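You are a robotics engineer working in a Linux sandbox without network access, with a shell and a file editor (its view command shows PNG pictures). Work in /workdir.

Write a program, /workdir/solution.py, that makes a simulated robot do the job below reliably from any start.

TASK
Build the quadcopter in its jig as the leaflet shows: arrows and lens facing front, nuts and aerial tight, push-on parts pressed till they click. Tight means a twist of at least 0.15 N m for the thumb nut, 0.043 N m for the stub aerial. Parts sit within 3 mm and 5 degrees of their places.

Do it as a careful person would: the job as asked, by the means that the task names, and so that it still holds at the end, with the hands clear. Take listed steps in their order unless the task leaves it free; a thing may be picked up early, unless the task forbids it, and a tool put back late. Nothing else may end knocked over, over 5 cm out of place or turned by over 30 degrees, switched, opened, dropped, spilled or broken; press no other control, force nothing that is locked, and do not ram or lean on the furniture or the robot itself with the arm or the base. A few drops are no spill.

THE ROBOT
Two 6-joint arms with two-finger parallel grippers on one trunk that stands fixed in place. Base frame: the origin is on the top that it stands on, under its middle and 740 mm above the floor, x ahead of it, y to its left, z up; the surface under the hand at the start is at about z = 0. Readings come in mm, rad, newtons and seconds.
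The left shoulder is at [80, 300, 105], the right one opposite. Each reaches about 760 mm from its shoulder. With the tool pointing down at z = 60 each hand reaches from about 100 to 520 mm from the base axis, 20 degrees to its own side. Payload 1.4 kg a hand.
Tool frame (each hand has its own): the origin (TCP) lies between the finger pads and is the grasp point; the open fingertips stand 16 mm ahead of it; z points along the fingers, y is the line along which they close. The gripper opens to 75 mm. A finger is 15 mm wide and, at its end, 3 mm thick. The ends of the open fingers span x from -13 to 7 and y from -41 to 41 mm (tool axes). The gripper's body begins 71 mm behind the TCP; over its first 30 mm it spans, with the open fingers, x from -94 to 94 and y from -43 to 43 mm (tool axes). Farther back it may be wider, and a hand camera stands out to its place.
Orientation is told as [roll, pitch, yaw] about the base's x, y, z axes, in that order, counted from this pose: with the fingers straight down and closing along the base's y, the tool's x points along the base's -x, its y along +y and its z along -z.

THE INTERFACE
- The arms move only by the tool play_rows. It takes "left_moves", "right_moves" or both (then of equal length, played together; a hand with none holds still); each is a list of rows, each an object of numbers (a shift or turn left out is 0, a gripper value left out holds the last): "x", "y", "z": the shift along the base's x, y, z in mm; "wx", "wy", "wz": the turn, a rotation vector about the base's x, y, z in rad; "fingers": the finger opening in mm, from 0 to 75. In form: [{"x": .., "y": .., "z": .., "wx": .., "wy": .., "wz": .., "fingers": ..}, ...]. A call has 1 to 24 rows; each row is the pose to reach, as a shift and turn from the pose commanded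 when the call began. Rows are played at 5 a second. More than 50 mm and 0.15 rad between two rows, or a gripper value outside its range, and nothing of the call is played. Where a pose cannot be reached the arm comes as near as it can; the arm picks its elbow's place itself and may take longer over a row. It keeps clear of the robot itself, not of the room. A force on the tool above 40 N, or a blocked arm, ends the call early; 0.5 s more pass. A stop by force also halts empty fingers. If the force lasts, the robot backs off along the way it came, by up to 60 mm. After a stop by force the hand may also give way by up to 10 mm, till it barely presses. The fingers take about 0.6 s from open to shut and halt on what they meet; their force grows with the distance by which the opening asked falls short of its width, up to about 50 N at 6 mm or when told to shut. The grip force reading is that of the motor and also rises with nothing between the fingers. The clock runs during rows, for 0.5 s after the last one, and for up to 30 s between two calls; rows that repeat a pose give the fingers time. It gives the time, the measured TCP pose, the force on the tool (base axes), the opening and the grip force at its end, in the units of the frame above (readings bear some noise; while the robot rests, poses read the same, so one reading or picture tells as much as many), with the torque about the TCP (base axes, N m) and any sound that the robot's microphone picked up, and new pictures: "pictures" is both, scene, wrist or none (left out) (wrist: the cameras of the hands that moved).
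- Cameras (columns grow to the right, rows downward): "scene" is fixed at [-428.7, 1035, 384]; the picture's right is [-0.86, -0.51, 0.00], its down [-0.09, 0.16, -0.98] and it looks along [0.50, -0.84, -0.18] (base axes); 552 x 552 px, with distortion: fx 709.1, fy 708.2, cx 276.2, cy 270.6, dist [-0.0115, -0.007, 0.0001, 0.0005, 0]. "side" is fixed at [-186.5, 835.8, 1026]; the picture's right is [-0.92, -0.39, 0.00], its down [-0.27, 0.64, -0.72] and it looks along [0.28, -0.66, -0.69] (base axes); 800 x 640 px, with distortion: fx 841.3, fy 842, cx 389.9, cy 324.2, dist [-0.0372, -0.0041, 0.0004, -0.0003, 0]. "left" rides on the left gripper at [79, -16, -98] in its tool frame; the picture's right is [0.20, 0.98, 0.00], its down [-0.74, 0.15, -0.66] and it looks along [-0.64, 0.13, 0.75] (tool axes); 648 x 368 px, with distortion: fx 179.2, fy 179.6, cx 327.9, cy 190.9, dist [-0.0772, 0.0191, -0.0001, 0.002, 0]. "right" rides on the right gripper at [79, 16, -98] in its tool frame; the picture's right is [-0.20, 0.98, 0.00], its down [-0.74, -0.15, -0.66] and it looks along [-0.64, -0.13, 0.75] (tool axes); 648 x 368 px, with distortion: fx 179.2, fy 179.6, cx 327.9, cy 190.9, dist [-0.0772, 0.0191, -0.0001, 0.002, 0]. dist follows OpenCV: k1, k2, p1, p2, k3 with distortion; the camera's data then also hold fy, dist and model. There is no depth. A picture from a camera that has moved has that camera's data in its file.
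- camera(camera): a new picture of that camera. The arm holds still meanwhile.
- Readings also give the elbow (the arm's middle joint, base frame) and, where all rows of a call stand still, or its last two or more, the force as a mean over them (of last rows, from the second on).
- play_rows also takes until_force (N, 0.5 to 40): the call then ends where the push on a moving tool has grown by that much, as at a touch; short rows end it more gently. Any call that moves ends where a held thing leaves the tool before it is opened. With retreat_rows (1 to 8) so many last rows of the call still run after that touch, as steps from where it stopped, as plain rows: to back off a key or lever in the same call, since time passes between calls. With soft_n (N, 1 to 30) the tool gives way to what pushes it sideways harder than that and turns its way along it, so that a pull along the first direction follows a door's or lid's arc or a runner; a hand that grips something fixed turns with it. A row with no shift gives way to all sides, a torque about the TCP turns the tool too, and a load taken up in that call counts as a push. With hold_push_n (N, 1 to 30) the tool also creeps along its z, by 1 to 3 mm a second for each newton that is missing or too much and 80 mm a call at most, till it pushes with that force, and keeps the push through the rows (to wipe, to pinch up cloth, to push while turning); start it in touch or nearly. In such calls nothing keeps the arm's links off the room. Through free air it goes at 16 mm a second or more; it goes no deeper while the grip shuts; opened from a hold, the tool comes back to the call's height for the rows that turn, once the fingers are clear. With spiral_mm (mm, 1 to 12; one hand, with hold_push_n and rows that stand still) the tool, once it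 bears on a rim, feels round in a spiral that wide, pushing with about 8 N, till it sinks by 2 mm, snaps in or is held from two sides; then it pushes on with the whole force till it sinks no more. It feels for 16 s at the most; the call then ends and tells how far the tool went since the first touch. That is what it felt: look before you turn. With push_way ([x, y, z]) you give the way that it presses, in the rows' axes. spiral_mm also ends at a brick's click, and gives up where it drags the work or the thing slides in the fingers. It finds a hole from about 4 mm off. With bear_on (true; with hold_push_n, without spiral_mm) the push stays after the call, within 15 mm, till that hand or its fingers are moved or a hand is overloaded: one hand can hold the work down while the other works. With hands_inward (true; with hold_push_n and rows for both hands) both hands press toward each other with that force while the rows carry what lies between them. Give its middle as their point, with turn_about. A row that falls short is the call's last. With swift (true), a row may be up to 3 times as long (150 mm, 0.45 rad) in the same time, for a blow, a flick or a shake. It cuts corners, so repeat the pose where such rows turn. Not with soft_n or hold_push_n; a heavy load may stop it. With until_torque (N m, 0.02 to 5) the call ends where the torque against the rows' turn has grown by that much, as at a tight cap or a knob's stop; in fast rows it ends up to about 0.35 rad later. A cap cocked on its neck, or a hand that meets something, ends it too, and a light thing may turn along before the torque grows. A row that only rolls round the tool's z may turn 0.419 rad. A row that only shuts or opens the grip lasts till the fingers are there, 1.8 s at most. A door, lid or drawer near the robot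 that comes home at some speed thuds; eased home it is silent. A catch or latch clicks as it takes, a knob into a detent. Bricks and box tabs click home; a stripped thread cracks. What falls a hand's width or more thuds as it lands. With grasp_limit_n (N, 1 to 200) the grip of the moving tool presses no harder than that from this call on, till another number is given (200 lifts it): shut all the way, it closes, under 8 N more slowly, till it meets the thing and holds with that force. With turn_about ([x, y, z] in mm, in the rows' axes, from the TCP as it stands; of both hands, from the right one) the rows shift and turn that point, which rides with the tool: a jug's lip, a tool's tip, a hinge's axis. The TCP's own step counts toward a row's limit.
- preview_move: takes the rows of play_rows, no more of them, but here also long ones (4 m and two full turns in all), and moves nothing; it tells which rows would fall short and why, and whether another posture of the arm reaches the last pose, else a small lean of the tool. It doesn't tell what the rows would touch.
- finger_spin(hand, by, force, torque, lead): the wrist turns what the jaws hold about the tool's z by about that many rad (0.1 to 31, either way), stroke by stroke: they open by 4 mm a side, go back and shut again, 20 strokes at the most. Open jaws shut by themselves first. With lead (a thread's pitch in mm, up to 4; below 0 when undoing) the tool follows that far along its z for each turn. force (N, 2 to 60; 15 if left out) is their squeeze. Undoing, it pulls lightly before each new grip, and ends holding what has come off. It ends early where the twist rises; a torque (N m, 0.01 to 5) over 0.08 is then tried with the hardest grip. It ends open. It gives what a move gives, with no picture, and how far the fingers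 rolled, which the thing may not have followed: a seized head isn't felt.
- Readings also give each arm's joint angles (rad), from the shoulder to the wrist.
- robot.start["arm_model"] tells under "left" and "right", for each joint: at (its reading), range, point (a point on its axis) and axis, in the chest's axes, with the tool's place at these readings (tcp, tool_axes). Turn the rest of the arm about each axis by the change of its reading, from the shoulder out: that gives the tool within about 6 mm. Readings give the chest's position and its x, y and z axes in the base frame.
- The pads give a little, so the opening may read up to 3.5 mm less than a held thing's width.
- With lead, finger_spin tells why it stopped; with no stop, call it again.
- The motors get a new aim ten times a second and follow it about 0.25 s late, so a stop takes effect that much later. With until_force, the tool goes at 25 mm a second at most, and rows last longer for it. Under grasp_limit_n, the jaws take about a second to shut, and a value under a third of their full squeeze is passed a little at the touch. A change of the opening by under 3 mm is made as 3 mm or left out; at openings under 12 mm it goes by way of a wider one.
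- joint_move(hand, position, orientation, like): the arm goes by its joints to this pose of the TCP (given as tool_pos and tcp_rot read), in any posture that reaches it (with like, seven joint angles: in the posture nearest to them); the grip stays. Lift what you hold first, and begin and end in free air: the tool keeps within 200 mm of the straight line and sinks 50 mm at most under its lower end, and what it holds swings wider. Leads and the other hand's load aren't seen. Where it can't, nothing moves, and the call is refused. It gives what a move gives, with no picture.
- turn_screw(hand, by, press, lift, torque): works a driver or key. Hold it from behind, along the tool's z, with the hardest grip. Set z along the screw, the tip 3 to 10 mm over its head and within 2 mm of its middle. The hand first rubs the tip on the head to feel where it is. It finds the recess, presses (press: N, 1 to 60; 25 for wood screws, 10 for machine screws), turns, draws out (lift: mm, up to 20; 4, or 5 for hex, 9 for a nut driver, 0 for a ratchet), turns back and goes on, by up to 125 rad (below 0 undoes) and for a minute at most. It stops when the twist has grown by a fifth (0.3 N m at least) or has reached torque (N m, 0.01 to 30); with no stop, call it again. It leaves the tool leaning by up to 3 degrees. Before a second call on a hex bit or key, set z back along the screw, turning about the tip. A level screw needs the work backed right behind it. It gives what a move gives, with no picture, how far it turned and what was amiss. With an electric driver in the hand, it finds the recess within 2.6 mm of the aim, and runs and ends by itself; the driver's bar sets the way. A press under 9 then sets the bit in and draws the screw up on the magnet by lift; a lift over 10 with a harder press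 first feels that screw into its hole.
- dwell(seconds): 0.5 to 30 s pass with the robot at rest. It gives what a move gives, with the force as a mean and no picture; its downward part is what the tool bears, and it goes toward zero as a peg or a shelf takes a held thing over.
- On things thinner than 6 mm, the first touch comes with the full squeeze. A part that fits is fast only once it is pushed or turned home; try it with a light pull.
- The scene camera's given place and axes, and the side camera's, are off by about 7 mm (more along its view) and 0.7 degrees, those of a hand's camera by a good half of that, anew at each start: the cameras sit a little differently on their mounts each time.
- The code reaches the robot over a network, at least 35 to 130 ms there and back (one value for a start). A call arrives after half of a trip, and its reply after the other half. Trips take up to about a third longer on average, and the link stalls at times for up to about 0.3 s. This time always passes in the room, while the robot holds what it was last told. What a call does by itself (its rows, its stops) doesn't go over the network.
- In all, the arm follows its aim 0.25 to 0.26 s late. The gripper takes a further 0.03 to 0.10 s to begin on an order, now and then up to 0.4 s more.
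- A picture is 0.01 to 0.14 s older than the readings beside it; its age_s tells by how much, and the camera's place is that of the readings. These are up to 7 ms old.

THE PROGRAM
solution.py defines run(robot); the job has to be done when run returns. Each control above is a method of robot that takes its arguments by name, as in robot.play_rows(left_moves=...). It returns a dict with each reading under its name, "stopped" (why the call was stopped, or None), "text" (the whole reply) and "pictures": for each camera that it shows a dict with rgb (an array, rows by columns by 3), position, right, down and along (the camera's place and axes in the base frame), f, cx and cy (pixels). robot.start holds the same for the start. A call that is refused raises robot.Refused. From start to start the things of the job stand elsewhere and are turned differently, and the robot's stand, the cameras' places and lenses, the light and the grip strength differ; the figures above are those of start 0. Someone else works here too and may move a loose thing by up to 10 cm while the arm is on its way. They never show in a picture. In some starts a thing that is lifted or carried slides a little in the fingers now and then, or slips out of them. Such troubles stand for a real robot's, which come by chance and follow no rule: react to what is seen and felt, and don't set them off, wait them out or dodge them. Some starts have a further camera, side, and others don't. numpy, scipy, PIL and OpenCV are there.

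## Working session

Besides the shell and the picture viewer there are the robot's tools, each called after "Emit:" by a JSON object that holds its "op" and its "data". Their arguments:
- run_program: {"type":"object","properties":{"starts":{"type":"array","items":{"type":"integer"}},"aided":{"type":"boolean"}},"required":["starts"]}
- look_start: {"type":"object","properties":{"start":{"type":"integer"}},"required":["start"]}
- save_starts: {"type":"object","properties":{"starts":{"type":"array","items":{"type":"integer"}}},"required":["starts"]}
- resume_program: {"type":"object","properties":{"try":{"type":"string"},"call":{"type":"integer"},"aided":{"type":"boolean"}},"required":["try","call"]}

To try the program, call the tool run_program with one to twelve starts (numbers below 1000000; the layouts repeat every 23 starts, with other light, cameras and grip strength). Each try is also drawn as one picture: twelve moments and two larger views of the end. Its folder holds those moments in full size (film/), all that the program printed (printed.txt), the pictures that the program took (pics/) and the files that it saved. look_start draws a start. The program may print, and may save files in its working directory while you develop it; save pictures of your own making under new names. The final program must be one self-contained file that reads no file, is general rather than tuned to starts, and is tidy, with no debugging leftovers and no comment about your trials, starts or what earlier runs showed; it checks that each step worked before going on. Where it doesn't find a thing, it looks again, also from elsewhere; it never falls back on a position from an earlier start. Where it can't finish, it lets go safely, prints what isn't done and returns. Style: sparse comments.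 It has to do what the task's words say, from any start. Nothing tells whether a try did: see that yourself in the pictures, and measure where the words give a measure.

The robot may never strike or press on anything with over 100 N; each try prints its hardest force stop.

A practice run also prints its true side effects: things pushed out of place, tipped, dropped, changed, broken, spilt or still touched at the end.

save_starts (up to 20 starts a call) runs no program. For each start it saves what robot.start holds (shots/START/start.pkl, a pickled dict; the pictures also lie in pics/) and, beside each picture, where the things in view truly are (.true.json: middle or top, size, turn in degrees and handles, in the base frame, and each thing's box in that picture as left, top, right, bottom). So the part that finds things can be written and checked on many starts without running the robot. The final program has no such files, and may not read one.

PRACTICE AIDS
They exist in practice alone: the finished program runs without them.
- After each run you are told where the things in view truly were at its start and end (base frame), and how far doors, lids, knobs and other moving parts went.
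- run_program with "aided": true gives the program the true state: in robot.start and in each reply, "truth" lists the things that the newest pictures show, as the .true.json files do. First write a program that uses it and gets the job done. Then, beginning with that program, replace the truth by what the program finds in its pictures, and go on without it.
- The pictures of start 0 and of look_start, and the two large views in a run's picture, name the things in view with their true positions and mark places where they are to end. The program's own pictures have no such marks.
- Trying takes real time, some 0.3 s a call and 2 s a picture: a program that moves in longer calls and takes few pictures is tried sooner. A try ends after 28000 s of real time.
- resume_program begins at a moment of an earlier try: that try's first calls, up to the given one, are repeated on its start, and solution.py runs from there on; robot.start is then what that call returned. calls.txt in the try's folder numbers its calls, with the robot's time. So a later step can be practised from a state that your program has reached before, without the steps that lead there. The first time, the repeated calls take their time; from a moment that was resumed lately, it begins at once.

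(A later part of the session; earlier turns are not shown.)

```bash
cd /workdir && wc -l src/*.py dev/*.py && cat src/a_geom.py src/b_vision.py
```

```text
    86 src/a_geom.py
   338 src/b_vision.py
   140 src/c_models.py
   167 src/d_kin.py
    83 src/e_room.py
   160 src/f_find.py
   107 src/g_hand.py
   312 src/h_cell.py
   107 src/i_plan.py
    14 src/j_goals.py
    18 dev/ba.py
    33 dev/ba2.py
    31 dev/ba3.py
    39 dev/ba4.py
    86 dev/base.py
    38 dev/common.py
     5 dev/dump.py
    42 dev/e1.py
    42 dev/e2.py
    16 dev/e3.py
    27 dev/e4.py
    50 dev/fing.py
    33 dev/jigdef.py
    12 dev/k1.py
    20 dev/kin0.py
    12 dev/lf.py
    25 dev/lib.py
    15 dev/m.py
    42 dev/partdef.py
    54 dev/refit.py
    36 dev/t.py
    22 dev/t2.py
    97 dev/tools.py
  2309 total
"""Builds the quadcopter in its jig, guided by shape models fitted to the hand cameras' pictures."""
import collections
import copy
import functools
import itertools

import cv2
import numpy as np
from scipy.spatial import ConvexHull
from scipy.spatial.transform import Rotation

PI = np.pi
DEG = PI / 180
UP = np.array([0., 0., 1.])
DOWN = np.diag([-1., 1., -1.])


# ---------------------------------------------------------------- poses

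def rot(v):
    return cv2.Rodrigues(np.array(v, float))[0]


def rotvec(R):
    w = np.array([R[2, 1] - R[1, 2], R[0, 2] - R[2, 0], R[1, 0] - R[0, 1]]) / 2
    angle = np.arctan2(np.sqrt(w @ w), (np.trace(R[:3, :3]) - 1) / 2)
    return w / np.sinc(angle / PI) if angle < 3 else Rotation.from_matrix(R[:3, :3]).as_rotvec()


def rx(a):
    return rot([a, 0, 0])


def ry(a):
    return rot([0, a, 0])


def rz(a):
    return rot([0, 0, a])


def pose(p=(0, 0, 0), R=None):
    T = np.eye(4)
    T[:3, 3] = p
    if R is not None:
        T[:3, :3] = R
    return T


def inv(T):
    return pose(-T[:3, 3] @ T[:3, :3], T[:3, :3].T)


def apply(T, points):
    return np.asarray(points, float) @ T[:3, :3].T + T[:3, 3]


def nudged(T, step):
    """T shifted by step[:3] and turned about its own origin by step[3:], both in the outer axes."""
    return pose(T[:3, 3] + step[:3], rot(step[3:]) @ T[:3, :3])


def gap_between(A, B):
    """The step that takes B to A."""
    return np.r_[A[:3, 3] - B[:3, 3], rotvec(A[:3, :3] @ B[:3, :3].T)]


def shifted(T, shift):
    return pose(T[:3, 3] + shift, T[:3, :3])


def heading(T):
    return np.arctan2(T[1, 0], T[0, 0])


def wrap(a, period=2 * PI):
    return (a + period / 2) % period - period / 2


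def norm(v):
    return np.linalg.norm(v, axis=-1)


def unit(v):
    return v / np.maximum(norm(v), 1e-9)[..., None]


# ---------------------------------------------------------------- shape models

class Solid:
    """A convex piece of a model. Its colour is that of an upward face when the table looks like TABLE."""

    def __init__(self, points, colour, trust=1.0):
        self.points = np.array(points, float)
        self.colour, self.trust = np.array(colour, float), trust

    def moved(self, T):
        return Solid(apply(T, self.points), self.colour, self.trust)


def box(x, y, z, colour, trust=1.0):
    return Solid(list(itertools.product(x, y, z)), colour, trust)


def slab(outline, z, colour, trust=1.0):
    return Solid([(x, y, h) for x, y in outline for h in z], colour, trust)


def lathe(profile, colour, at=(0, 0), trust=1.0, sides=None):
    """A convex body of revolution; profile lists (radius, height)."""
    widest = max(r for r, _ in profile)
    n = sides or (12 if widest < 4.2 else 20 if widest < 9.2 else 32)
    a = np.arange(n) * 2 * PI / n
    grow = 1 if sides else 1 + (PI / n) ** 2 / 3
    return Solid([(at[0] + r * grow * c, at[1] + r * grow * s, z) for r, z in profile
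                  for c, s in zip(np.cos(a), np.sin(a))], colour, trust)


def rod(r, z, colour, at=(0, 0), trust=1.0):
    return lathe([(r, z[0]), (r, z[1])], colour, at, trust)


def spot(r, z, colour, at=(0, 0), trust=1.0):
    return rod(r, (z - 0.06, z + 0.06), colour, at, trust)


def skin(solids, spacing):
    """Points over the surfaces of convex solids."""
    points = []
    for s in solids:
        for tri in s.points[ConvexHull(s.points).simplices]:
            n = int(norm(tri - tri[[1, 2, 0]]).max() / spacing * 2) + 1
            points += [np.array([(i, j, n - i - j) for i in range(n + 1) for j in range(n + 1 - i)]) / n @ tri]
    points = np.vstack(points)
    corners = np.vstack([s.points for s in solids if len(s.points) < 12] + [points[:1]])
    return np.vstack([corners, points[np.unique((points / spacing).round(), axis=0, return_index=True)[1]]])


class Model:
    """Solids, with sample points along their edges."""

    def __init__(self, solids, spacing=2.0):
        self.solids = solids
        self.corners = np.vstack([s.points for s in solids])
        self.planes, samples, base = [], [], 0
        for k, s in enumerate(solids):
            hull = ConvexHull(s.points)
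            eq = hull.equations
            self.planes.append(eq[np.unique(eq.round(5), axis=0, return_index=True)[1]])
            for f, (tri, around) in enumerate(zip(hull.simplices, hull.neighbors)):
                for c, g in enumerate(around):
                    i, j = tri[c - 1], tri[c - 2]
                    length = norm(s.points[i] - s.points[j])
                    if g < f or eq[f, :3] @ eq[g, :3] > 0.9999 or length < 0.5 or not s.trust:
                        continue
                    n = max(1, round(length / spacing))
                    samples += [(k, base + i, base + j, (m + 0.5) / n, length / n, *eq[f, :3], *eq[g, :3])
                                for m in range(n)]
            base += len(s.points)
        samples = np.array(samples).reshape(-1, 11)
        self.owner, self.first, self.second = samples[:, :3].astype(int).T
        self.share, self.length = samples[:, 3], samples[:, 4]
        self.face_a, self.face_b = samples[:, 5:8], samples[:, 8:]
        along = self.corners[self.second] - self.corners[self.first]
        self.points = self.corners[self.first] + along * self.share[:, None]
        self.along = unit(along)
        self.sharp = (self.face_a * self.face_b).sum(1) < 0.6
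        self.centres = np.array([(s.points.min(0) + s.points.max(0)) / 2 for s in solids])
        self.radii = np.array([norm(s.points - c).max() for s, c in zip(solids, self.centres)])
        self.colours = np.array([s.colour for s in solids])
        self.trust = np.array([s.trust for s in solids])

    def cast(self, eye, rays, depth):
        """For rays that meet the model nearer than depth (which is updated): the solid and its normal."""
        solid, normal = np.full(len(rays), -1), np.zeros((len(rays), 3))
        to = self.centres - eye
        near = (to ** 2).sum(1)[:, None] - np.maximum(to @ rays.T, 0) ** 2 < self.radii[:, None] ** 2
        for k in np.flatnonzero(near.any(1)):
            idx, eq = np.flatnonzero(near[k]), self.planes[k]
            slope = rays[idx] @ eq[:, :3].T + 1e-12
            t = -(eq[:, :3] @ eye + eq[:, 3]) / slope
            entry = np.where(slope < 0, t, -np.inf)
            face, t_in = entry.argmax(1), entry.max(1)
            hit = (t_in > 0) & (t_in < np.where(slope > 0, t, np.inf).min(1)) & (t_in < depth[idx])
            idx = idx[hit]
            depth[idx], solid[idx], normal[idx] = t_in[hit], k, eq[face[hit], :3]
        return solid, normal


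class Body:
    """A model at a pose. spread is None for a known pose, else the prior's 6 x 6 covariance."""

    def __init__(self, model, T, spread=None, tracked=True):
        self.model, self.T, self.spread, self.tracked = model, T, spread, tracked
        self.support = 0.0


def spread_of(shift, turn, R=np.eye(3)):
    """Covariance from standard deviations (mm, degrees) along the axes R."""
    S = np.zeros((6, 6))
    S[:3, :3] = R @ np.diag(np.ones(3) * np.square(shift)) @ R.T
    S[3:, 3:] = R @ np.diag(np.ones(3) * np.square(np.multiply(turn, DEG))) @ R.T
    return S


# ---------------------------------------------------------------- pictures

TABLE = np.array([135., 143., 160.])
UNSHADE = np.eye(3) - 0.65 * np.outer(unit(TABLE), unit(TABLE))


class View:
    """A picture with its camera's pose T, scaled so that the table has its usual colour."""

    def __init__(self, picture, T=None, gain=None):
        u, _, vt = np.linalg.svd(np.array([picture['right'], picture['down'], picture['along']], float).T)
        self.told = pose(picture['position'], u @ vt)
        self.T = self.told if T is None else T
        self.spread = None
        self.riders = []
        self.focal = np.array([picture['f'], picture.get('fy', picture['f'])])
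        self.centre = np.array([picture['cx'], picture['cy']])
        self.dist = np.array(picture.get('dist', np.zeros(5)), float)
        self.raw = np.asarray(picture['rgb'], np.float32)
        self.image = self.raw if gain is None else self.raw * np.float32(gain)
        self.size = np.array(self.raw.shape[1::-1])

    def pixels(self, local):
        z = np.maximum(local[..., 2], 1e-3)
        x, y = np.clip(local[..., 0] / z, -4, 4), np.clip(local[..., 1] / z, -4, 4)
        k1, k2, p1, p2, k3 = self.dist
        r2 = x * x + y * y
        g = 1 + r2 * (k1 + r2 * (k2 + r2 * k3))
        return np.stack([x * g + 2 * p1 * x * y + p2 * (r2 + 2 * x * x),
                         y * g + 2 * p2 * x * y + p1 * (r2 + 2 * y * y)], -1) * self.focal + self.centre

    def project(self, points):
        return self.pixels((points - self.T[:3, 3]) @ self.T[:3, :3])

    def rays(self, uv):
        K = np.array([[self.focal[0], 0, self.centre[0]], [0, self.focal[1], self.centre[1]], [0, 0, 1]])
        flat = cv2.undistortPointsIter(np.array(uv, float).reshape(-1, 1, 2), K, self.dist, None, None,
                                       (cv2.TERM_CRITERIA_COUNT, 20, 0)).reshape(-1, 2)
        return unit(np.c_[flat, np.ones(len(flat))]) @ self.T[:3, :3].T

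    def on_plane(self, uv, z):
        rays = self.rays(uv)
        return self.T[:3, 3] + rays * ((z - self.T[2, 3]) / np.minimum(rays[:, 2], -0.02))[:, None]

    def inside(self, uv, border=3):
        return ((uv > border) & (uv < self.size - 1 - border)).all(-1)

    def sample(self, uv, image=None):
        image = self.image if image is None else image
        flat = np.asarray(uv, np.float32).reshape(-1, 2)
        grid = np.zeros((len(flat) // 512 + 1, 512, 2), np.float32)
        grid.reshape(-1, 2)[:len(flat)] = flat
        got = cv2.remap(image, grid, None, cv2.INTER_LINEAR, borderMode=cv2.BORDER_REPLICATE)
        return got.reshape(-1, *image.shape[2:])[:len(flat)].reshape(*uv.shape[:-1], *image.shape[2:])

    def with_riders(self, bodies):
        return bodies + [Body(m, self.T @ T, tracked=False) for m, T in self.riders]

    def trace(self, bodies, rays):
        """Per ray: the body and solid that it meets (-1: none), the distance and the expected colour."""
        depth = np.full(len(rays), 1e5)
        which, solid = np.full(len(rays), -1), np.full(len(rays), -1)
        colour = np.tile(TABLE, (len(rays), 1))
        for b, body in enumerate(bodies):
            R = body.T[:3, :3]
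            s, normal = body.model.cast((self.T[:3, 3] - body.T[:3, 3]) @ R, rays @ R, depth)
            hit = s >= 0
            which[hit], solid[hit] = b, s[hit]
            shade = 0.58 + 0.42 * np.maximum(normal[hit] @ R[2], -0.3)
            colour[hit] = body.model.colours[s[hit]] * shade[:, None]
        return which, solid, depth, colour


class Edges:
    """The edge points of the tracked bodies that a view should show."""

    def __init__(self, view, bodies):
        eye, found = view.T[:3, 3], []
        for b, body in enumerate(bodies):
            if not body.tracked:
                continue
            m = body.model
            to_eye = (eye - body.T[:3, 3]) @ body.T[:3, :3] - m.points
            a, c = (to_eye * m.face_a).sum(1) > 0, (to_eye * m.face_b).sum(1) > 0
            idx = np.flatnonzero((a != c) | (a & m.sharp))
            found.append(np.c_[np.full(len(idx), b), idx, m.owner[idx], m.points[idx], apply(body.T, m.points[idx]),
                               m.along[idx] @ body.T[:3, :3].T, m.length[idx], m.trust[m.owner[idx]]])
        rows = np.vstack(found)
        rows = rows[view.inside(view.project(rows[:, 6:9]), 4)]
        body, index, owner = rows[:, :3].astype(int).T
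        world, along = rows[:, 6:9], rows[:, 9:12]
        uv = view.project(world)
        tangent = (view.project(world + 0.1 * along) - uv) * 10
        normal = unit(tangent) @ np.array([[0., 1.], [-1., 0.]])
        distance = norm(world - eye)
        side = unit(np.cross(world - eye, along))
        side *= np.sign(((view.project(world + 0.1 * side) - uv) * normal).sum(1))[:, None]
        side *= 0.7 * distance[:, None] / view.focal[0]
        rays = unit(np.vstack([world - side, world + side]) - eye)
        which, solid, depth, colour = (a.reshape(2, len(uv), *a.shape[1:])
                                       for a in view.trace(view.with_riders(bodies), rays))
        own = (which == body) & (solid == owner)
        covered = ~own & (depth < distance - 2.5)
        change = colour[1] - colour[0]
        keep = own.any(0) & ~covered.any(0) & (norm(change) > 22)
        self.body, self.index, self.local = body[keep], index[keep], rows[keep, 3:6]
        self.uv, self.normal, self.change = uv[keep], normal[keep], change[keep]
        self.sides, self.behind = colour[:, keep], which[:, keep]
        self.weight = (np.minimum(norm(tangent) * rows[:, 12], 4) / 3 * rows[:, 13])[keep]

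    def response(self, view, uv):
        """How much the picture looks like each edge at the given pixels (n, k, 2): 0 to about 1."""
        n = self.normal[:, None]
        t = n @ np.array([[0., -0.6], [0.6, 0.]])
        before = (view.sample(uv - n + t) + view.sample(uv - n - t)) / 2
        after = (view.sample(uv + n + t) + view.sample(uv + n - t)) / 2
        step, change = (after - before) @ UNSHADE, self.change @ UNSHADE
        rise = (step * unit(change)[:, None]).sum(-1)
        match = np.maximum(rise, 0) / (norm(step) + 1)
        return rise, match ** 2 * np.tanh(np.maximum(rise, 0) / (0.3 * norm(change)[:, None] + 2.5))

    def search(self, view, reach):
        """Finds each edge along its normal, within reach pixels."""
        offsets = np.arange(-reach - 0.5, reach + 0.6, 0.5)
        rise, score = self.response(view, self.uv[:, None] + offsets[:, None] * self.normal[:, None])
        peak = (rise[:, 1:-1] >= rise[:, :-2]) & (rise[:, 1:-1] > rise[:, 2:])
        k = (score[:, 1:-1] * peak * np.exp(-0.7 * (offsets[1:-1] / reach) ** 2)).argmax(1)
        n = np.arange(len(k))
        lo, mid, hi = rise[n, k], rise[n, k + 1], rise[n, k + 2]
        self.offset = offsets[k + 1] + 0.25 * np.clip((hi - lo) / np.maximum(2 * mid - lo - hi, 1e-3), -1, 1)
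        self.score = score[n, k + 1] * peak[n, k]
        self.seen = self.uv + self.offset[:, None] * self.normal

    def best_shift(self, view, reach, mask=None):
        """The shift of the whole outline in the picture that suits it best."""
        mask = np.ones(len(self.uv), bool) if mask is None else mask
        steps = np.arange(-reach, reach + 0.1, 1.0 if reach < 9 else 1.5)
        shifts = np.array(list(itertools.product(steps, steps)))
        some = self.subset(np.flatnonzero(mask)[::max(1, mask.sum() // 350)])
        total = some.weight @ some.response(view, some.uv[:, None] + shifts)[1] / max(some.weight.sum(), 1e-6)
        k = (total * np.exp(-0.15 * (norm(shifts) / reach) ** 2)).argmax()
        return shifts[k], total[k]

    def subset(self, idx):
        part = object.__new__(Edges)
        part.uv, part.normal, part.change, part.weight = (self.uv[idx], self.normal[idx], self.change[idx],
                                                          self.weight[idx])
        return part

    def residuals(self, view, bodies):
        """Edge distances in pixels, with the world points and the distances' slopes by them."""
        Ts = np.array([b.T for b in bodies])[self.body]
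        world = np.einsum('nij,nj->ni', Ts[:, :3, :3], self.local) + Ts[:, :3, 3]
        uv = view.project(world[:, None] + np.vstack([np.zeros(3), 0.05 * np.eye(3)]))
        slope = ((uv[:, 1:] - uv[:, :1]) * self.normal[:, None]).sum(-1) / 0.05
        return ((self.seen - uv[:, 0]) * self.normal).sum(1), world, slope


EDGE_NOISE = 1.0


def fit(views, bodies, reaches=(5, 3, 2), coarse=0):
    """Moves the views and bodies that have a spread until the models' edges lie on the pictures' edges.

    Leaves in each body the share of its outline that was found (support) and its length in pixels (extent),
    and in each free item its covariance (doubt).
    """
    free = [item for item in views + bodies if item.spread is not None]
    slot = {id(item): slice(6 * k, 6 * k + 6) for k, item in enumerate(free)}
    priors = [(item.T, np.linalg.inv(item.spread)) for item in free]
    H = np.eye(6 * len(free))
    for stage, reach in enumerate(((0,) if coarse else ()) + tuple(reaches)):
        edges = [Edges(view, bodies) for view in views]
        for view, e in zip(views, edges):
            if not reach:
                e.seen, e.score = e.uv.copy(), np.ones(len(e.uv))
                for b in np.unique(e.body):
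                    if view.spread is not None or bodies[b].spread is not None:
                        e.seen[e.body == b] += e.best_shift(view, coarse, e.body == b)[0]
            elif len(e.uv):
                e.search(view, reach)
            else:
                e.seen, e.score = e.uv, np.zeros(0)
        for it in range(4 if free else 0):
            H, g = np.zeros((6 * len(free),) * 2), np.zeros(6 * len(free))
            for item, (T0, info) in zip(free, priors):
                s = slot[id(item)]
                H[s, s] += info
                g[s] += info @ gap_between(T0, item.T)
            for view, e in zip(views, edges):
                r, world, slope = e.residuals(view, bodies)
                J = np.zeros((len(r), len(g)))
                if view.spread is not None:
                    J[:, slot[id(view)]] = -np.c_[slope, np.cross(world - view.T[:3, 3], slope)]
                for b, body in enumerate(bodies):
                    if body.spread is not None:
                        m = e.body == b
                        J[m, slot[id(body)]] = np.c_[slope[m], np.cross(world[m] - body.T[:3, 3], slope[m])]
                soft = max(reach * (0.6, 0.4, 0.3, 0.25)[it], 0.5) if reach else 30
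                w = e.weight * e.score / (1 + (r / soft) ** 2) ** 2 / EDGE_NOISE ** 2
                if not reach:
                    w *= 0.1
                H += J.T @ (J * w[:, None])
                g += J.T @ (w * r)
            step = np.linalg.solve(H, g)
            for item in free:
                item.T = nudged(item.T, step[slot[id(item)]])
    doubt = np.linalg.inv(H)
    for item in free:
        item.doubt = doubt[slot[id(item)], slot[id(item)]]
    found, extent = np.zeros(len(bodies)), np.zeros(len(bodies))
    for view, e in zip(views, edges):
        e.miss = e.residuals(view, bodies)[0]
        np.add.at(found, e.body, e.weight * np.minimum(e.score * 1.5, 1) * np.exp(-0.5 * (e.miss / 0.8) ** 2))
        np.add.at(extent, e.body, e.weight)
    for body, f, n in zip(bodies, found, extent):
        body.support, body.extent = f / max(n, 1e-6), 3 * n
    return edges
```

```bash
cd /workdir && cat src/c_models.py src/d_kin.py
```

```text
# ---------------------------------------------------------------- the things, in mm, as they sit in the finished quadcopter

GREY, BLACK, STEEL, WHITE = (178, 175, 170), (62, 62, 64), (190, 190, 190), (205, 205, 208)
MOSS, BRASS, HOLE, COAL = (68, 84, 74), (170, 135, 60), (25, 25, 28), (52, 52, 56)
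RED, SAGE, COPPER, GREEN = (175, 52, 47), (85, 105, 97), (120, 75, 45), (55, 97, 70)
BLUE, YELLOW, SLATE = (48, 76, 135), (205, 155, 58), (88, 91, 99)
TEAL, ORANGE = (46, 135, 153), (215, 95, 42)
DECK = 30.0
CORNERS = [(1, 1), (1, -1), (-1, -1), (-1, 1)]


def rounded(x, y, z, r, colour):
    cuts = [(0, r, r), (r, 0, r), (r, r, 0), (0.42 * r,) * 3, (0.3 * r, 0.3 * r, r), (0.3 * r, r, 0.3 * r),
            (r, 0.3 * r, 0.3 * r)]
    return Solid([p for a, b, c in cuts for p in itertools.product((a - x, x - a), (b - y, y - b), (c, z - c))], colour)


def rim(x, y, wall, z, colour):
    inner = (x[0] + wall, x[1] - wall)
    return [box((x[0], inner[0]), (-y, y), z, colour), box((inner[1], x[1]), (-y, y), z, colour),
            box(inner, (-y, wall - y), z, colour), box(inner, (y - wall, y), z, colour)]


def arrow(base, tip, width, z):
    return slab([(base, -width), (base, width), (tip, 0)], (z, z + 0.2), WHITE)


def jig_solids():
    plate = (DECK - 3, DECK)
    solids = [box((-97.4, 97.4), (-97.4, 97.4), (0, 8), GREY), box((-43.7, 43.7), (-43.7, 43.7), plate, BLACK),
              arrow(6.94, -9.54, 7.72, DECK), box((-77.6, -43.7), (-15.8, 15.8), plate, BLACK),
              box((43.7, 89.6), (-32.3, 32.3), plate, BLACK), box((-11.8, 11.8), (-69.7, -43.7), plate, BLACK),
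              box((-11.8, 11.8), (43.7, 69.7), plate, BLACK), rod(4.6, (DECK, 36.4), BRASS, (0, -60)),
              rod(2.7, (36.4, 42.2), BRASS, (0, -60)), rod(2.9, (DECK, 40), STEEL, (0, 60))]
    solids += rim((-76.4, -49.5), 14.44, 3, (DECK, 35.2), YELLOW) + rim((50.7, 87.5), 31.7, 2.9, (DECK, 37.9), MOSS)
    for a, b in CORNERS:
        solids += [rod(10.75, (8, DECK), GREY, (80 * a, 80 * b)), rod(2.25, (DECK, 50.8), STEEL, (34 * a, 34 * b)),
                   rod(1.46, (DECK, 34.7), STEEL, (21 * a, 21 * b)), rod(10, (8, 12), HOLE, (34 * a, 34 * b), 0.3),
                   rod(5.4, (12, plate[0]), HOLE, (34 * a, 34 * b), 0.3)]
    return solids


def finger_solids(gap):
    solids = []
    for s in (-1, 1):
        tip = [(6.2, 0.2, 15.8), (6.2, 2.8, 15.8), (-5.8, 0.2, 15.8), (-5.8, 2.8, 15.8)]
        knee = [(6.3, 0.2, -11.4), (6.3, 7.6, -11.4), (-27, 0.2, -11.4), (-27, 3, -11.4)]
        root = [(6.1, 0.2, -44.7), (6.1, 21.6, -44.7), (-43, 0.2, -27), (-63, 0.2, -42), (-63, 15, -42)]
        solids += [Solid([(x, s * (gap / 2 + y), z) for x, y, z in piece], BLACK) for piece in (tip + knee, knee + root)]
        solids.append(box((-94, 9), (s * (gap / 2 - 35), s * (gap / 2 + 30)), (-70, -42.5), BLACK, 0))
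    return solids + [box((-94, 12), (-50, 50), (-160, -62), BLACK, 0)]


@functools.lru_cache(64)
def gripper_model(gap):
    return Model(finger_solids(gap), 1.5)


def arm_solids():
    wires = [box((-50, -11), (y - 0.8, y + 0.8), (4.2, 5.2), colour, 0.4) for y, colour in ((2, YELLOW), (-2, RED))]
    return [box((-89.2, -8), (-8.1, 8.1), (0, 4.2), SAGE), rod(12.4, (0, 4.21), SAGE), rod(10, (4.2, 8.5), COPPER),
            lathe([(11.7, 8.5), (11.7, 18.6), (7.7, 20.8)], COAL), rod(1.66, (20.8, 27.8), STEEL),
            spot(2.94, 4.2, HOLE, (-65.05, 0)), spot(2.37, 4.2, HOLE, (-83.44, 0))] + wires


def board_solids():
    solids = [box((-43, 43), (-43, 43), (0, 2.5), GREEN), box((-13.5, 13.5), (-13.5, 13.5), (2.5, 13.2), (150, 150, 153)),
              arrow(-30.3, -41.9, 5.4, 2.5), box((32, 41), (-9.1, 9.1), (2.5, 4), YELLOW)]
    for s in (-1, 1):
        solids += [rod(1.66, (13.2, 18.8), BRASS, (0, 10 * s))] + [spot(3, 2.5, HOLE, (x, 34 * s)) for x in (-34, 34)]
        solids += [box((x - 3.07, x + 3.07), (29.4 * s, 37.4 * s), (2.5, 3), COAL) for x in (-12, 0, 12)]
    return solids


def controller_solids():
    return [box((-16, 16), (-16, 16), (0, 8.55), BLUE), arrow(-0.3, -12.2, 5.6, 8.55),
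            box((6.1, 13.85), (-5.9, 5.9), (8.55, 9.4), COAL)] + [spot(2.2, 8.55, HOLE, (0, y)) for y in (-10, 10)]


def propeller_solids(colour, twist):
    a = np.arange(24) * PI / 12
    outline = np.c_[21.2 * np.cos(a), 7.55 * np.sin(a), 0 * a]
    blade = Solid(np.vstack([outline, 0.7 * outline[::2] + 0.8 * UP, 0.7 * outline[::2] - 0.8 * UP]), colour)
    return [lathe([(6, 0), (6, 13), (0.8, 17)], colour)] + [
        blade.moved(pose(R=rz(turn)) @ pose((22.7, 0, 4.6), rx(twist))) for turn in (0, PI)]


class Kind:
    """A kind of part. fold counts the turns about z after which it looks the same; 0 is for round things."""

    def __init__(self, name, solids, key, fold=1, count=1, lies=False):
        self.name, self.model, self.key, self.fold, self.count = name, Model(solids, 1.5), key, fold, count
        hulls = [ConvexHull(s.points) for s in solids]
        self.middle = np.average(self.model.centres, 0, [h.volume for h in hulls])
        keyed = (self.model.colours == key).all(1)
        self.key_middle = self.model.centres[keyed].mean(0)
        self.key_area = sum(h.area / 4 for h, k in zip(hulls, keyed) if k)
        self.radius = norm(self.model.corners - self.middle).max()
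        self.skin = skin(solids, 7)
        self.rests = self.stable_poses()
        self.usual = [k for k, T in enumerate(self.rests) if k == 0 or lies and abs(T[2, 2]) < 0.5]

    def stable_poses(self):
        """The ways it can lie on a table, upright first, with its middle over the origin."""
        hull, ups = ConvexHull(self.model.corners), [UP]
        heights = -hull.equations @ np.r_[self.middle, 1]
        for k in np.argsort(heights):
            up = -hull.equations[k, :3]
            if (hull.equations @ np.r_[self.middle - up * heights[k], 1]).max() < 1e-3:
                up = up if self.fold else np.array([np.hypot(*up[:2]), 0, up[2]])
                twins = [up, up * [-1, -1, 1]] if self.fold == 2 else [up]
                if max(u @ t for u in ups for t in twins) < 0.85:
                    ups.append(up)
        poses = []
        for up in ups:
            R = rot(unit(np.cross(up, UP) + [0, 1e-7, 0]) * np.arccos(np.clip(up[2], -1, 1)))
            poses.append(pose([*(-R @ self.middle)[:2], -(self.model.corners @ R[2]).min()], R))
        return poses


JIG = Kind('jig', jig_solids(), YELLOW)
ARM = Kind('motor arm', arm_solids(), COAL, count=4)
BOARD = Kind('power board', board_solids(), GREEN)
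NUT = Kind('thumb nut', [rod(6.7, (0, 9.5), RED), rod(12.5, (9.5, 19), RED), spot(2.5, 19, HOLE), spot(2.5, 0.06, HOLE)],
           RED, 0, 4)
CONTROLLER = Kind('flight controller', controller_solids(), BLUE)
DOME = Kind('dome cover', [lathe([(27.5, 0), (27.5, 25.6), (24, 33.9), (14, 38.5), (4, 40)], YELLOW)], YELLOW, 0)
BATTERY = Kind('battery', [rounded(14.35, 28, 25.5, 2.5, SLATE), box((-14.6, 14.6), (-8.8, 8.8), (5, 25.7), YELLOW)],
               YELLOW, 2)
NOSE = Kind('nose camera', [rounded(9.9, 10.95, 24, 1.5, WHITE),
                            rod(6.75, (9.9, 16.9), COAL).moved(pose((0, 0, 15.2), ry(-PI / 2)))], WHITE)
PUCK = Kind('positioning puck', [rod(8.65, (0, 12.2), COAL), rod(6.6, (12.2, 24), COAL),
                                 lathe([(12.1, 24), (12.9, 25), (12.9, 32), (10.9, 34)], WHITE)], WHITE, 0, lies=True)
AERIAL = Kind('stub aerial', [rod(7.14, (0, 9.2), BRASS), lathe([(6.92, 9.2), (6.12, 40.5), (4.3, 42)], COAL),
                              spot(3.1, 0.05, HOLE)], COAL, 0, lies=True)
TEAL_PROP = Kind('teal propeller', propeller_solids(TEAL, 0.3), TEAL, 2, 2)
ORANGE_PROP = Kind('orange propeller', propeller_solids(ORANGE, -0.3), ORANGE, 2, 2)
KINDS = [BOARD, DOME, BATTERY, TEAL_PROP, ORANGE_PROP, CONTROLLER, NUT, PUCK, NOSE, ARM, AERIAL]

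# ---------------------------------------------------------------- the arms' geometry

SHOULDER = {'left': np.array([60., 300., 0.]), 'right': np.array([60., -300., 0.])}
JOINT_LOW = np.array([-2.58, -1.536, 0.035, -1.536, 0.035, -2.059])
JOINT_HIGH = np.array([2.58, 2.059, 3.054, 1.536, 3.107, 2.059])
JOINT_ZERO = np.array([0, 0, PI / 2, PI / 2, PI / 2, 0])
JOINT_AT = np.array([(0, 0, 0), (20, 0, 105), (0, 0, 264), (245, 0, 60), (0, 0, -74), (0, 0, 0)], float)
JOINT_AXIS = np.array([(0, 0, 1), (0, 1, 0), (0, 1, 0), (0, 1, 0), (-1, 0, 0), (0, 0, -1)], float)
LINK_MASS = np.array([0, 1.47, 0.98, 0.47, 0.4, 0.75])
LINK_MIDDLE = np.array([(0, 0, 0), (0, 0, 130), (120, 0, 55), (45, 0, -55), (0, 0, -5), (-5, 0, -75)], float)
FLANGE = pose((-44, 0, -166.3), DOWN)
MOUNT = {'left': pose((78.4, -16.4, -98.1), rot([-0.5995, -0.4875, 1.3028])),
         'right': pose((78.4, 16.4, -98.1), rot([-0.5150, -0.6317, 1.6894]))}


def links(side, q):
    """The frames of the six links, for one or many sets of joint angles."""
    a = (np.asarray(q) - JOINT_ZERO)[..., None, None]
    K = np.cross(np.eye(3), JOINT_AXIS[:, None])
    frames = np.zeros(a.shape[:-2] + (4, 4))
    frames[..., :3, :3] = np.eye(3) + np.sin(a) * K + (1 - np.cos(a)) * (K @ K)
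    frames[..., :3, 3], frames[..., 3, 3] = JOINT_AT, 1
    frames[..., 0, :3, 3] += SHOULDER[side]
    for k in range(1, 6):
        frames[..., k, :, :] = frames[..., k - 1, :, :] @ frames[..., k, :, :]
    return frames


def forward(side, q):
    return links(side, q)[..., -1, :, :] @ FLANGE


def joints(side, T):
    """Joint angles for one or many tool poses; NaN where the arm is too short."""
    R = T[..., :3, :3]
    wrist = T[..., :3, 3] - 44 * R[..., 0] - 166.3 * R[..., 2] - SHOULDER[side]
    turn = np.arctan2(wrist[..., 1], wrist[..., 0])
    c, s = np.cos(turn)[..., None], np.sin(turn)[..., None]
    out, across, up = c * R[..., 0, :] + s * R[..., 1, :], c * R[..., 1, :] - s * R[..., 0, :], R[..., 2, :]
    pitch = np.arctan2(-out[..., 2], -up[..., 2])
    swing = np.arcsin(np.clip(across[..., 2], -1, 1))
    roll = np.arctan2(across[..., 0], across[..., 1])
    u = np.hypot(wrist[..., 0], wrist[..., 1]) + 74 * np.sin(pitch) - 20
    v = wrist[..., 2] + 74 * np.cos(pitch) - 105
    d, upper, fore = np.hypot(u, v), 264., np.hypot(245, 60)
    with np.errstate(invalid='ignore'):
        lift = np.arctan2(u, v) - np.arccos((upper ** 2 + d * d - fore ** 2) / (2 * upper * d))
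        bend = PI - np.arccos((upper ** 2 + fore ** 2 - d * d) / (2 * upper * fore)) + np.arctan2(60, 245)
    return np.stack([turn, lift, bend, pitch + PI - lift - bend, PI / 2 - swing, roll], -1)


def slack(q):
    """How far (rad) joint angles are from a joint's end or from full stretch."""
    room = np.minimum(np.minimum(q - JOINT_LOW, JOINT_HIGH - q).min(-1), (q[..., 2] - 0.42) / 2)
    return np.nan_to_num(room, nan=-1.0)


def joint_axes(frames):
    return (frames[..., :3, :3] @ JOINT_AXIS[..., None])[..., 0]


def gravity_torques(side, q):
    frames = links(side, q)
    middles = (frames[..., :3, :3] @ LINK_MIDDLE[..., None])[..., 0] + frames[..., :3, 3]
    beyond = np.triu(np.ones((6, 6))) * LINK_MASS
    lever = beyond @ middles - frames[..., :3, 3] * beyond.sum(1)[:, None]
    return (np.cross(lever, [0, 0, -9.81e-3]) * joint_axes(frames)).sum(-1)


# ---------------------------------------------------------------- calibration

SIDES = ('left', 'right')
OFFSET, FLEX, CAMERA, FOOT, PLAY, ERRORS = slice(0, 6), slice(6, 12), slice(12, 18), slice(18, 24), 24, 25
ERROR_SPREAD = np.r_[np.array([1.2, 1.2, 1.2, 2.5, 2.5, 2.5, 0.001, 0.03, 0.06, 0.1, 0.1, 0.001]) * DEG,
                     [3] * 3, [0.35 * DEG] * 3, 12, 12, 7, 0.4 * DEG, 0.6 * DEG, 0.01 * DEG, 0.05 * DEG]
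ERROR_USUAL = np.r_[np.zeros(6), np.array([0, 0.04, 0.07, 0.2, 0, 0]) * DEG, np.zeros(12), 0.06 * DEG]


class Calibration:
    """Estimates each arm's errors together with the poses of the things that its camera has seen.

    lag is the way (-1 to 1) in which the first joint last took up its play.
    """

    def __init__(self):
        self.usual = {side: ERROR_USUAL.copy() for side in SIDES}
        self.errors = {side: ERROR_USUAL.copy() for side in SIDES}
        self.prior = {side: np.diag(ERROR_SPREAD ** 2) for side in SIDES}
        self.doubt = {side: np.diag(ERROR_SPREAD ** 2) for side in SIDES}
        self.sightings = []

    def set_mount(self, side, step, covariance):
        self.usual[side][CAMERA] = self.errors[side][CAMERA] = step
        self.prior[side][CAMERA, CAMERA] = covariance

    def foot(self, side):
        return nudged(pose(SHOULDER[side]), self.errors[side][FOOT]) @ pose(-SHOULDER[side])

    def true_joints(self, side, q, lag=0):
        e = self.errors[side]
        return q + e[OFFSET] + e[FLEX] * gravity_torques(side, q) - np.multiply.outer(lag, np.eye(6)[0]) * e[PLAY]

    def frames(self, side, q, lag=0):
        return self.foot(side) @ links(side, self.true_joints(side, q, lag))

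    def tool(self, side, q, lag=0):
        return self.frames(side, q, lag)[..., -1, :, :] @ FLANGE

    def readings(self, side, T, lag=0):
        """What the joints read when the tool truly is at T."""
        true = q = joints(side, inv(self.foot(side)) @ T)
        for _ in range(2):
            q = q + true - self.true_joints(side, q, lag)
        return q

    def mount(self, side):
        return nudged(MOUNT[side], self.errors[side][CAMERA])

    def slopes(self, side, q, lag, points):
        """How points that ride on the camera shift and turn with each of the arm's errors: (n, 6, ERRORS)."""
        def turns(axes, about):
            return np.concatenate([np.cross(axes, points[:, None] - about), axes], -1)

        def shifts(axes):
            return np.concatenate([axes, 0 * axes], -1)

        frames = self.frames(side, q, lag)
        tool = frames[:, -1] @ FLANGE
        own, world = tool[:, :3, :3].transpose(0, 2, 1), np.tile(np.eye(3), (len(q), 1, 1))
        by_joint = turns(joint_axes(frames), frames[..., :3, 3])
        return np.concatenate([by_joint, by_joint * gravity_torques(side, q)[..., None], shifts(own),
                               turns(own, (tool @ self.mount(side))[:, None, :3, 3]), shifts(world),
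                               turns(world, SHOULDER[side]), -by_joint[:, :1] * lag[:, None, None]], 1).transpose(0, 2, 1)

    def add(self, view, mark, seen_at, covariance):
        """mark is a body with an anchor, which is the prior mean and covariance of its pose."""
        self.sightings.append((view.side, view.q, view.lag, mark, inv(view.T) @ seen_at, np.linalg.inv(covariance)))

    def solve(self, rounds=2):
        marks = list({id(s[3]): s[3] for s in self.sightings}.values())
        slot = {id(m): 2 * ERRORS + 6 * k + np.arange(6) for k, m in enumerate(marks)}
        slot.update({side: ERRORS * k + np.arange(ERRORS) for k, side in enumerate(SIDES)})
        n = 2 * ERRORS + 6 * len(marks)
        for _ in range(rounds):
            H, g = np.zeros((n, n)), np.zeros(n)
            priors = [(id(m), m.anchor[1], gap_between(m.anchor[0], m.T)) for m in marks]
            for key, covariance, miss in priors + [(s, self.prior[s], self.usual[s] - self.errors[s]) for s in SIDES]:
                info = np.linalg.inv(covariance)
                H[np.ix_(slot[key], slot[key])], g[slot[key]] = info, info @ miss
            self.misfit = []
            for side in {s[0] for s in self.sightings}:
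                _, q, lag, things, relative, infos = zip(*[s for s in self.sightings if s[0] == side])
                q, lag = np.array(q), np.array(lag, float)
                seen = self.tool(side, q, lag) @ self.mount(side) @ np.array(relative)
                for mark, info, T, J in zip(things, infos, seen, self.slopes(side, q, lag, seen[:, :3, 3])):
                    r, J = gap_between(mark.T, T), np.c_[J, -np.eye(6)]
                    self.misfit.append((side, mark, r, r @ info @ r))
                    W = J.T @ info / np.sqrt(1 + r @ info @ r / 12)
                    idx = np.r_[slot[side], slot[id(mark)]]
                    H[np.ix_(idx, idx)] += W @ J
                    g[idx] += W @ r
            step = np.linalg.solve(H, g)
            for side in SIDES:
                self.errors[side] = self.errors[side] + step[slot[side]]
            for m in marks:
                m.T = nudged(m.T, step[slot[id(m)]])
```

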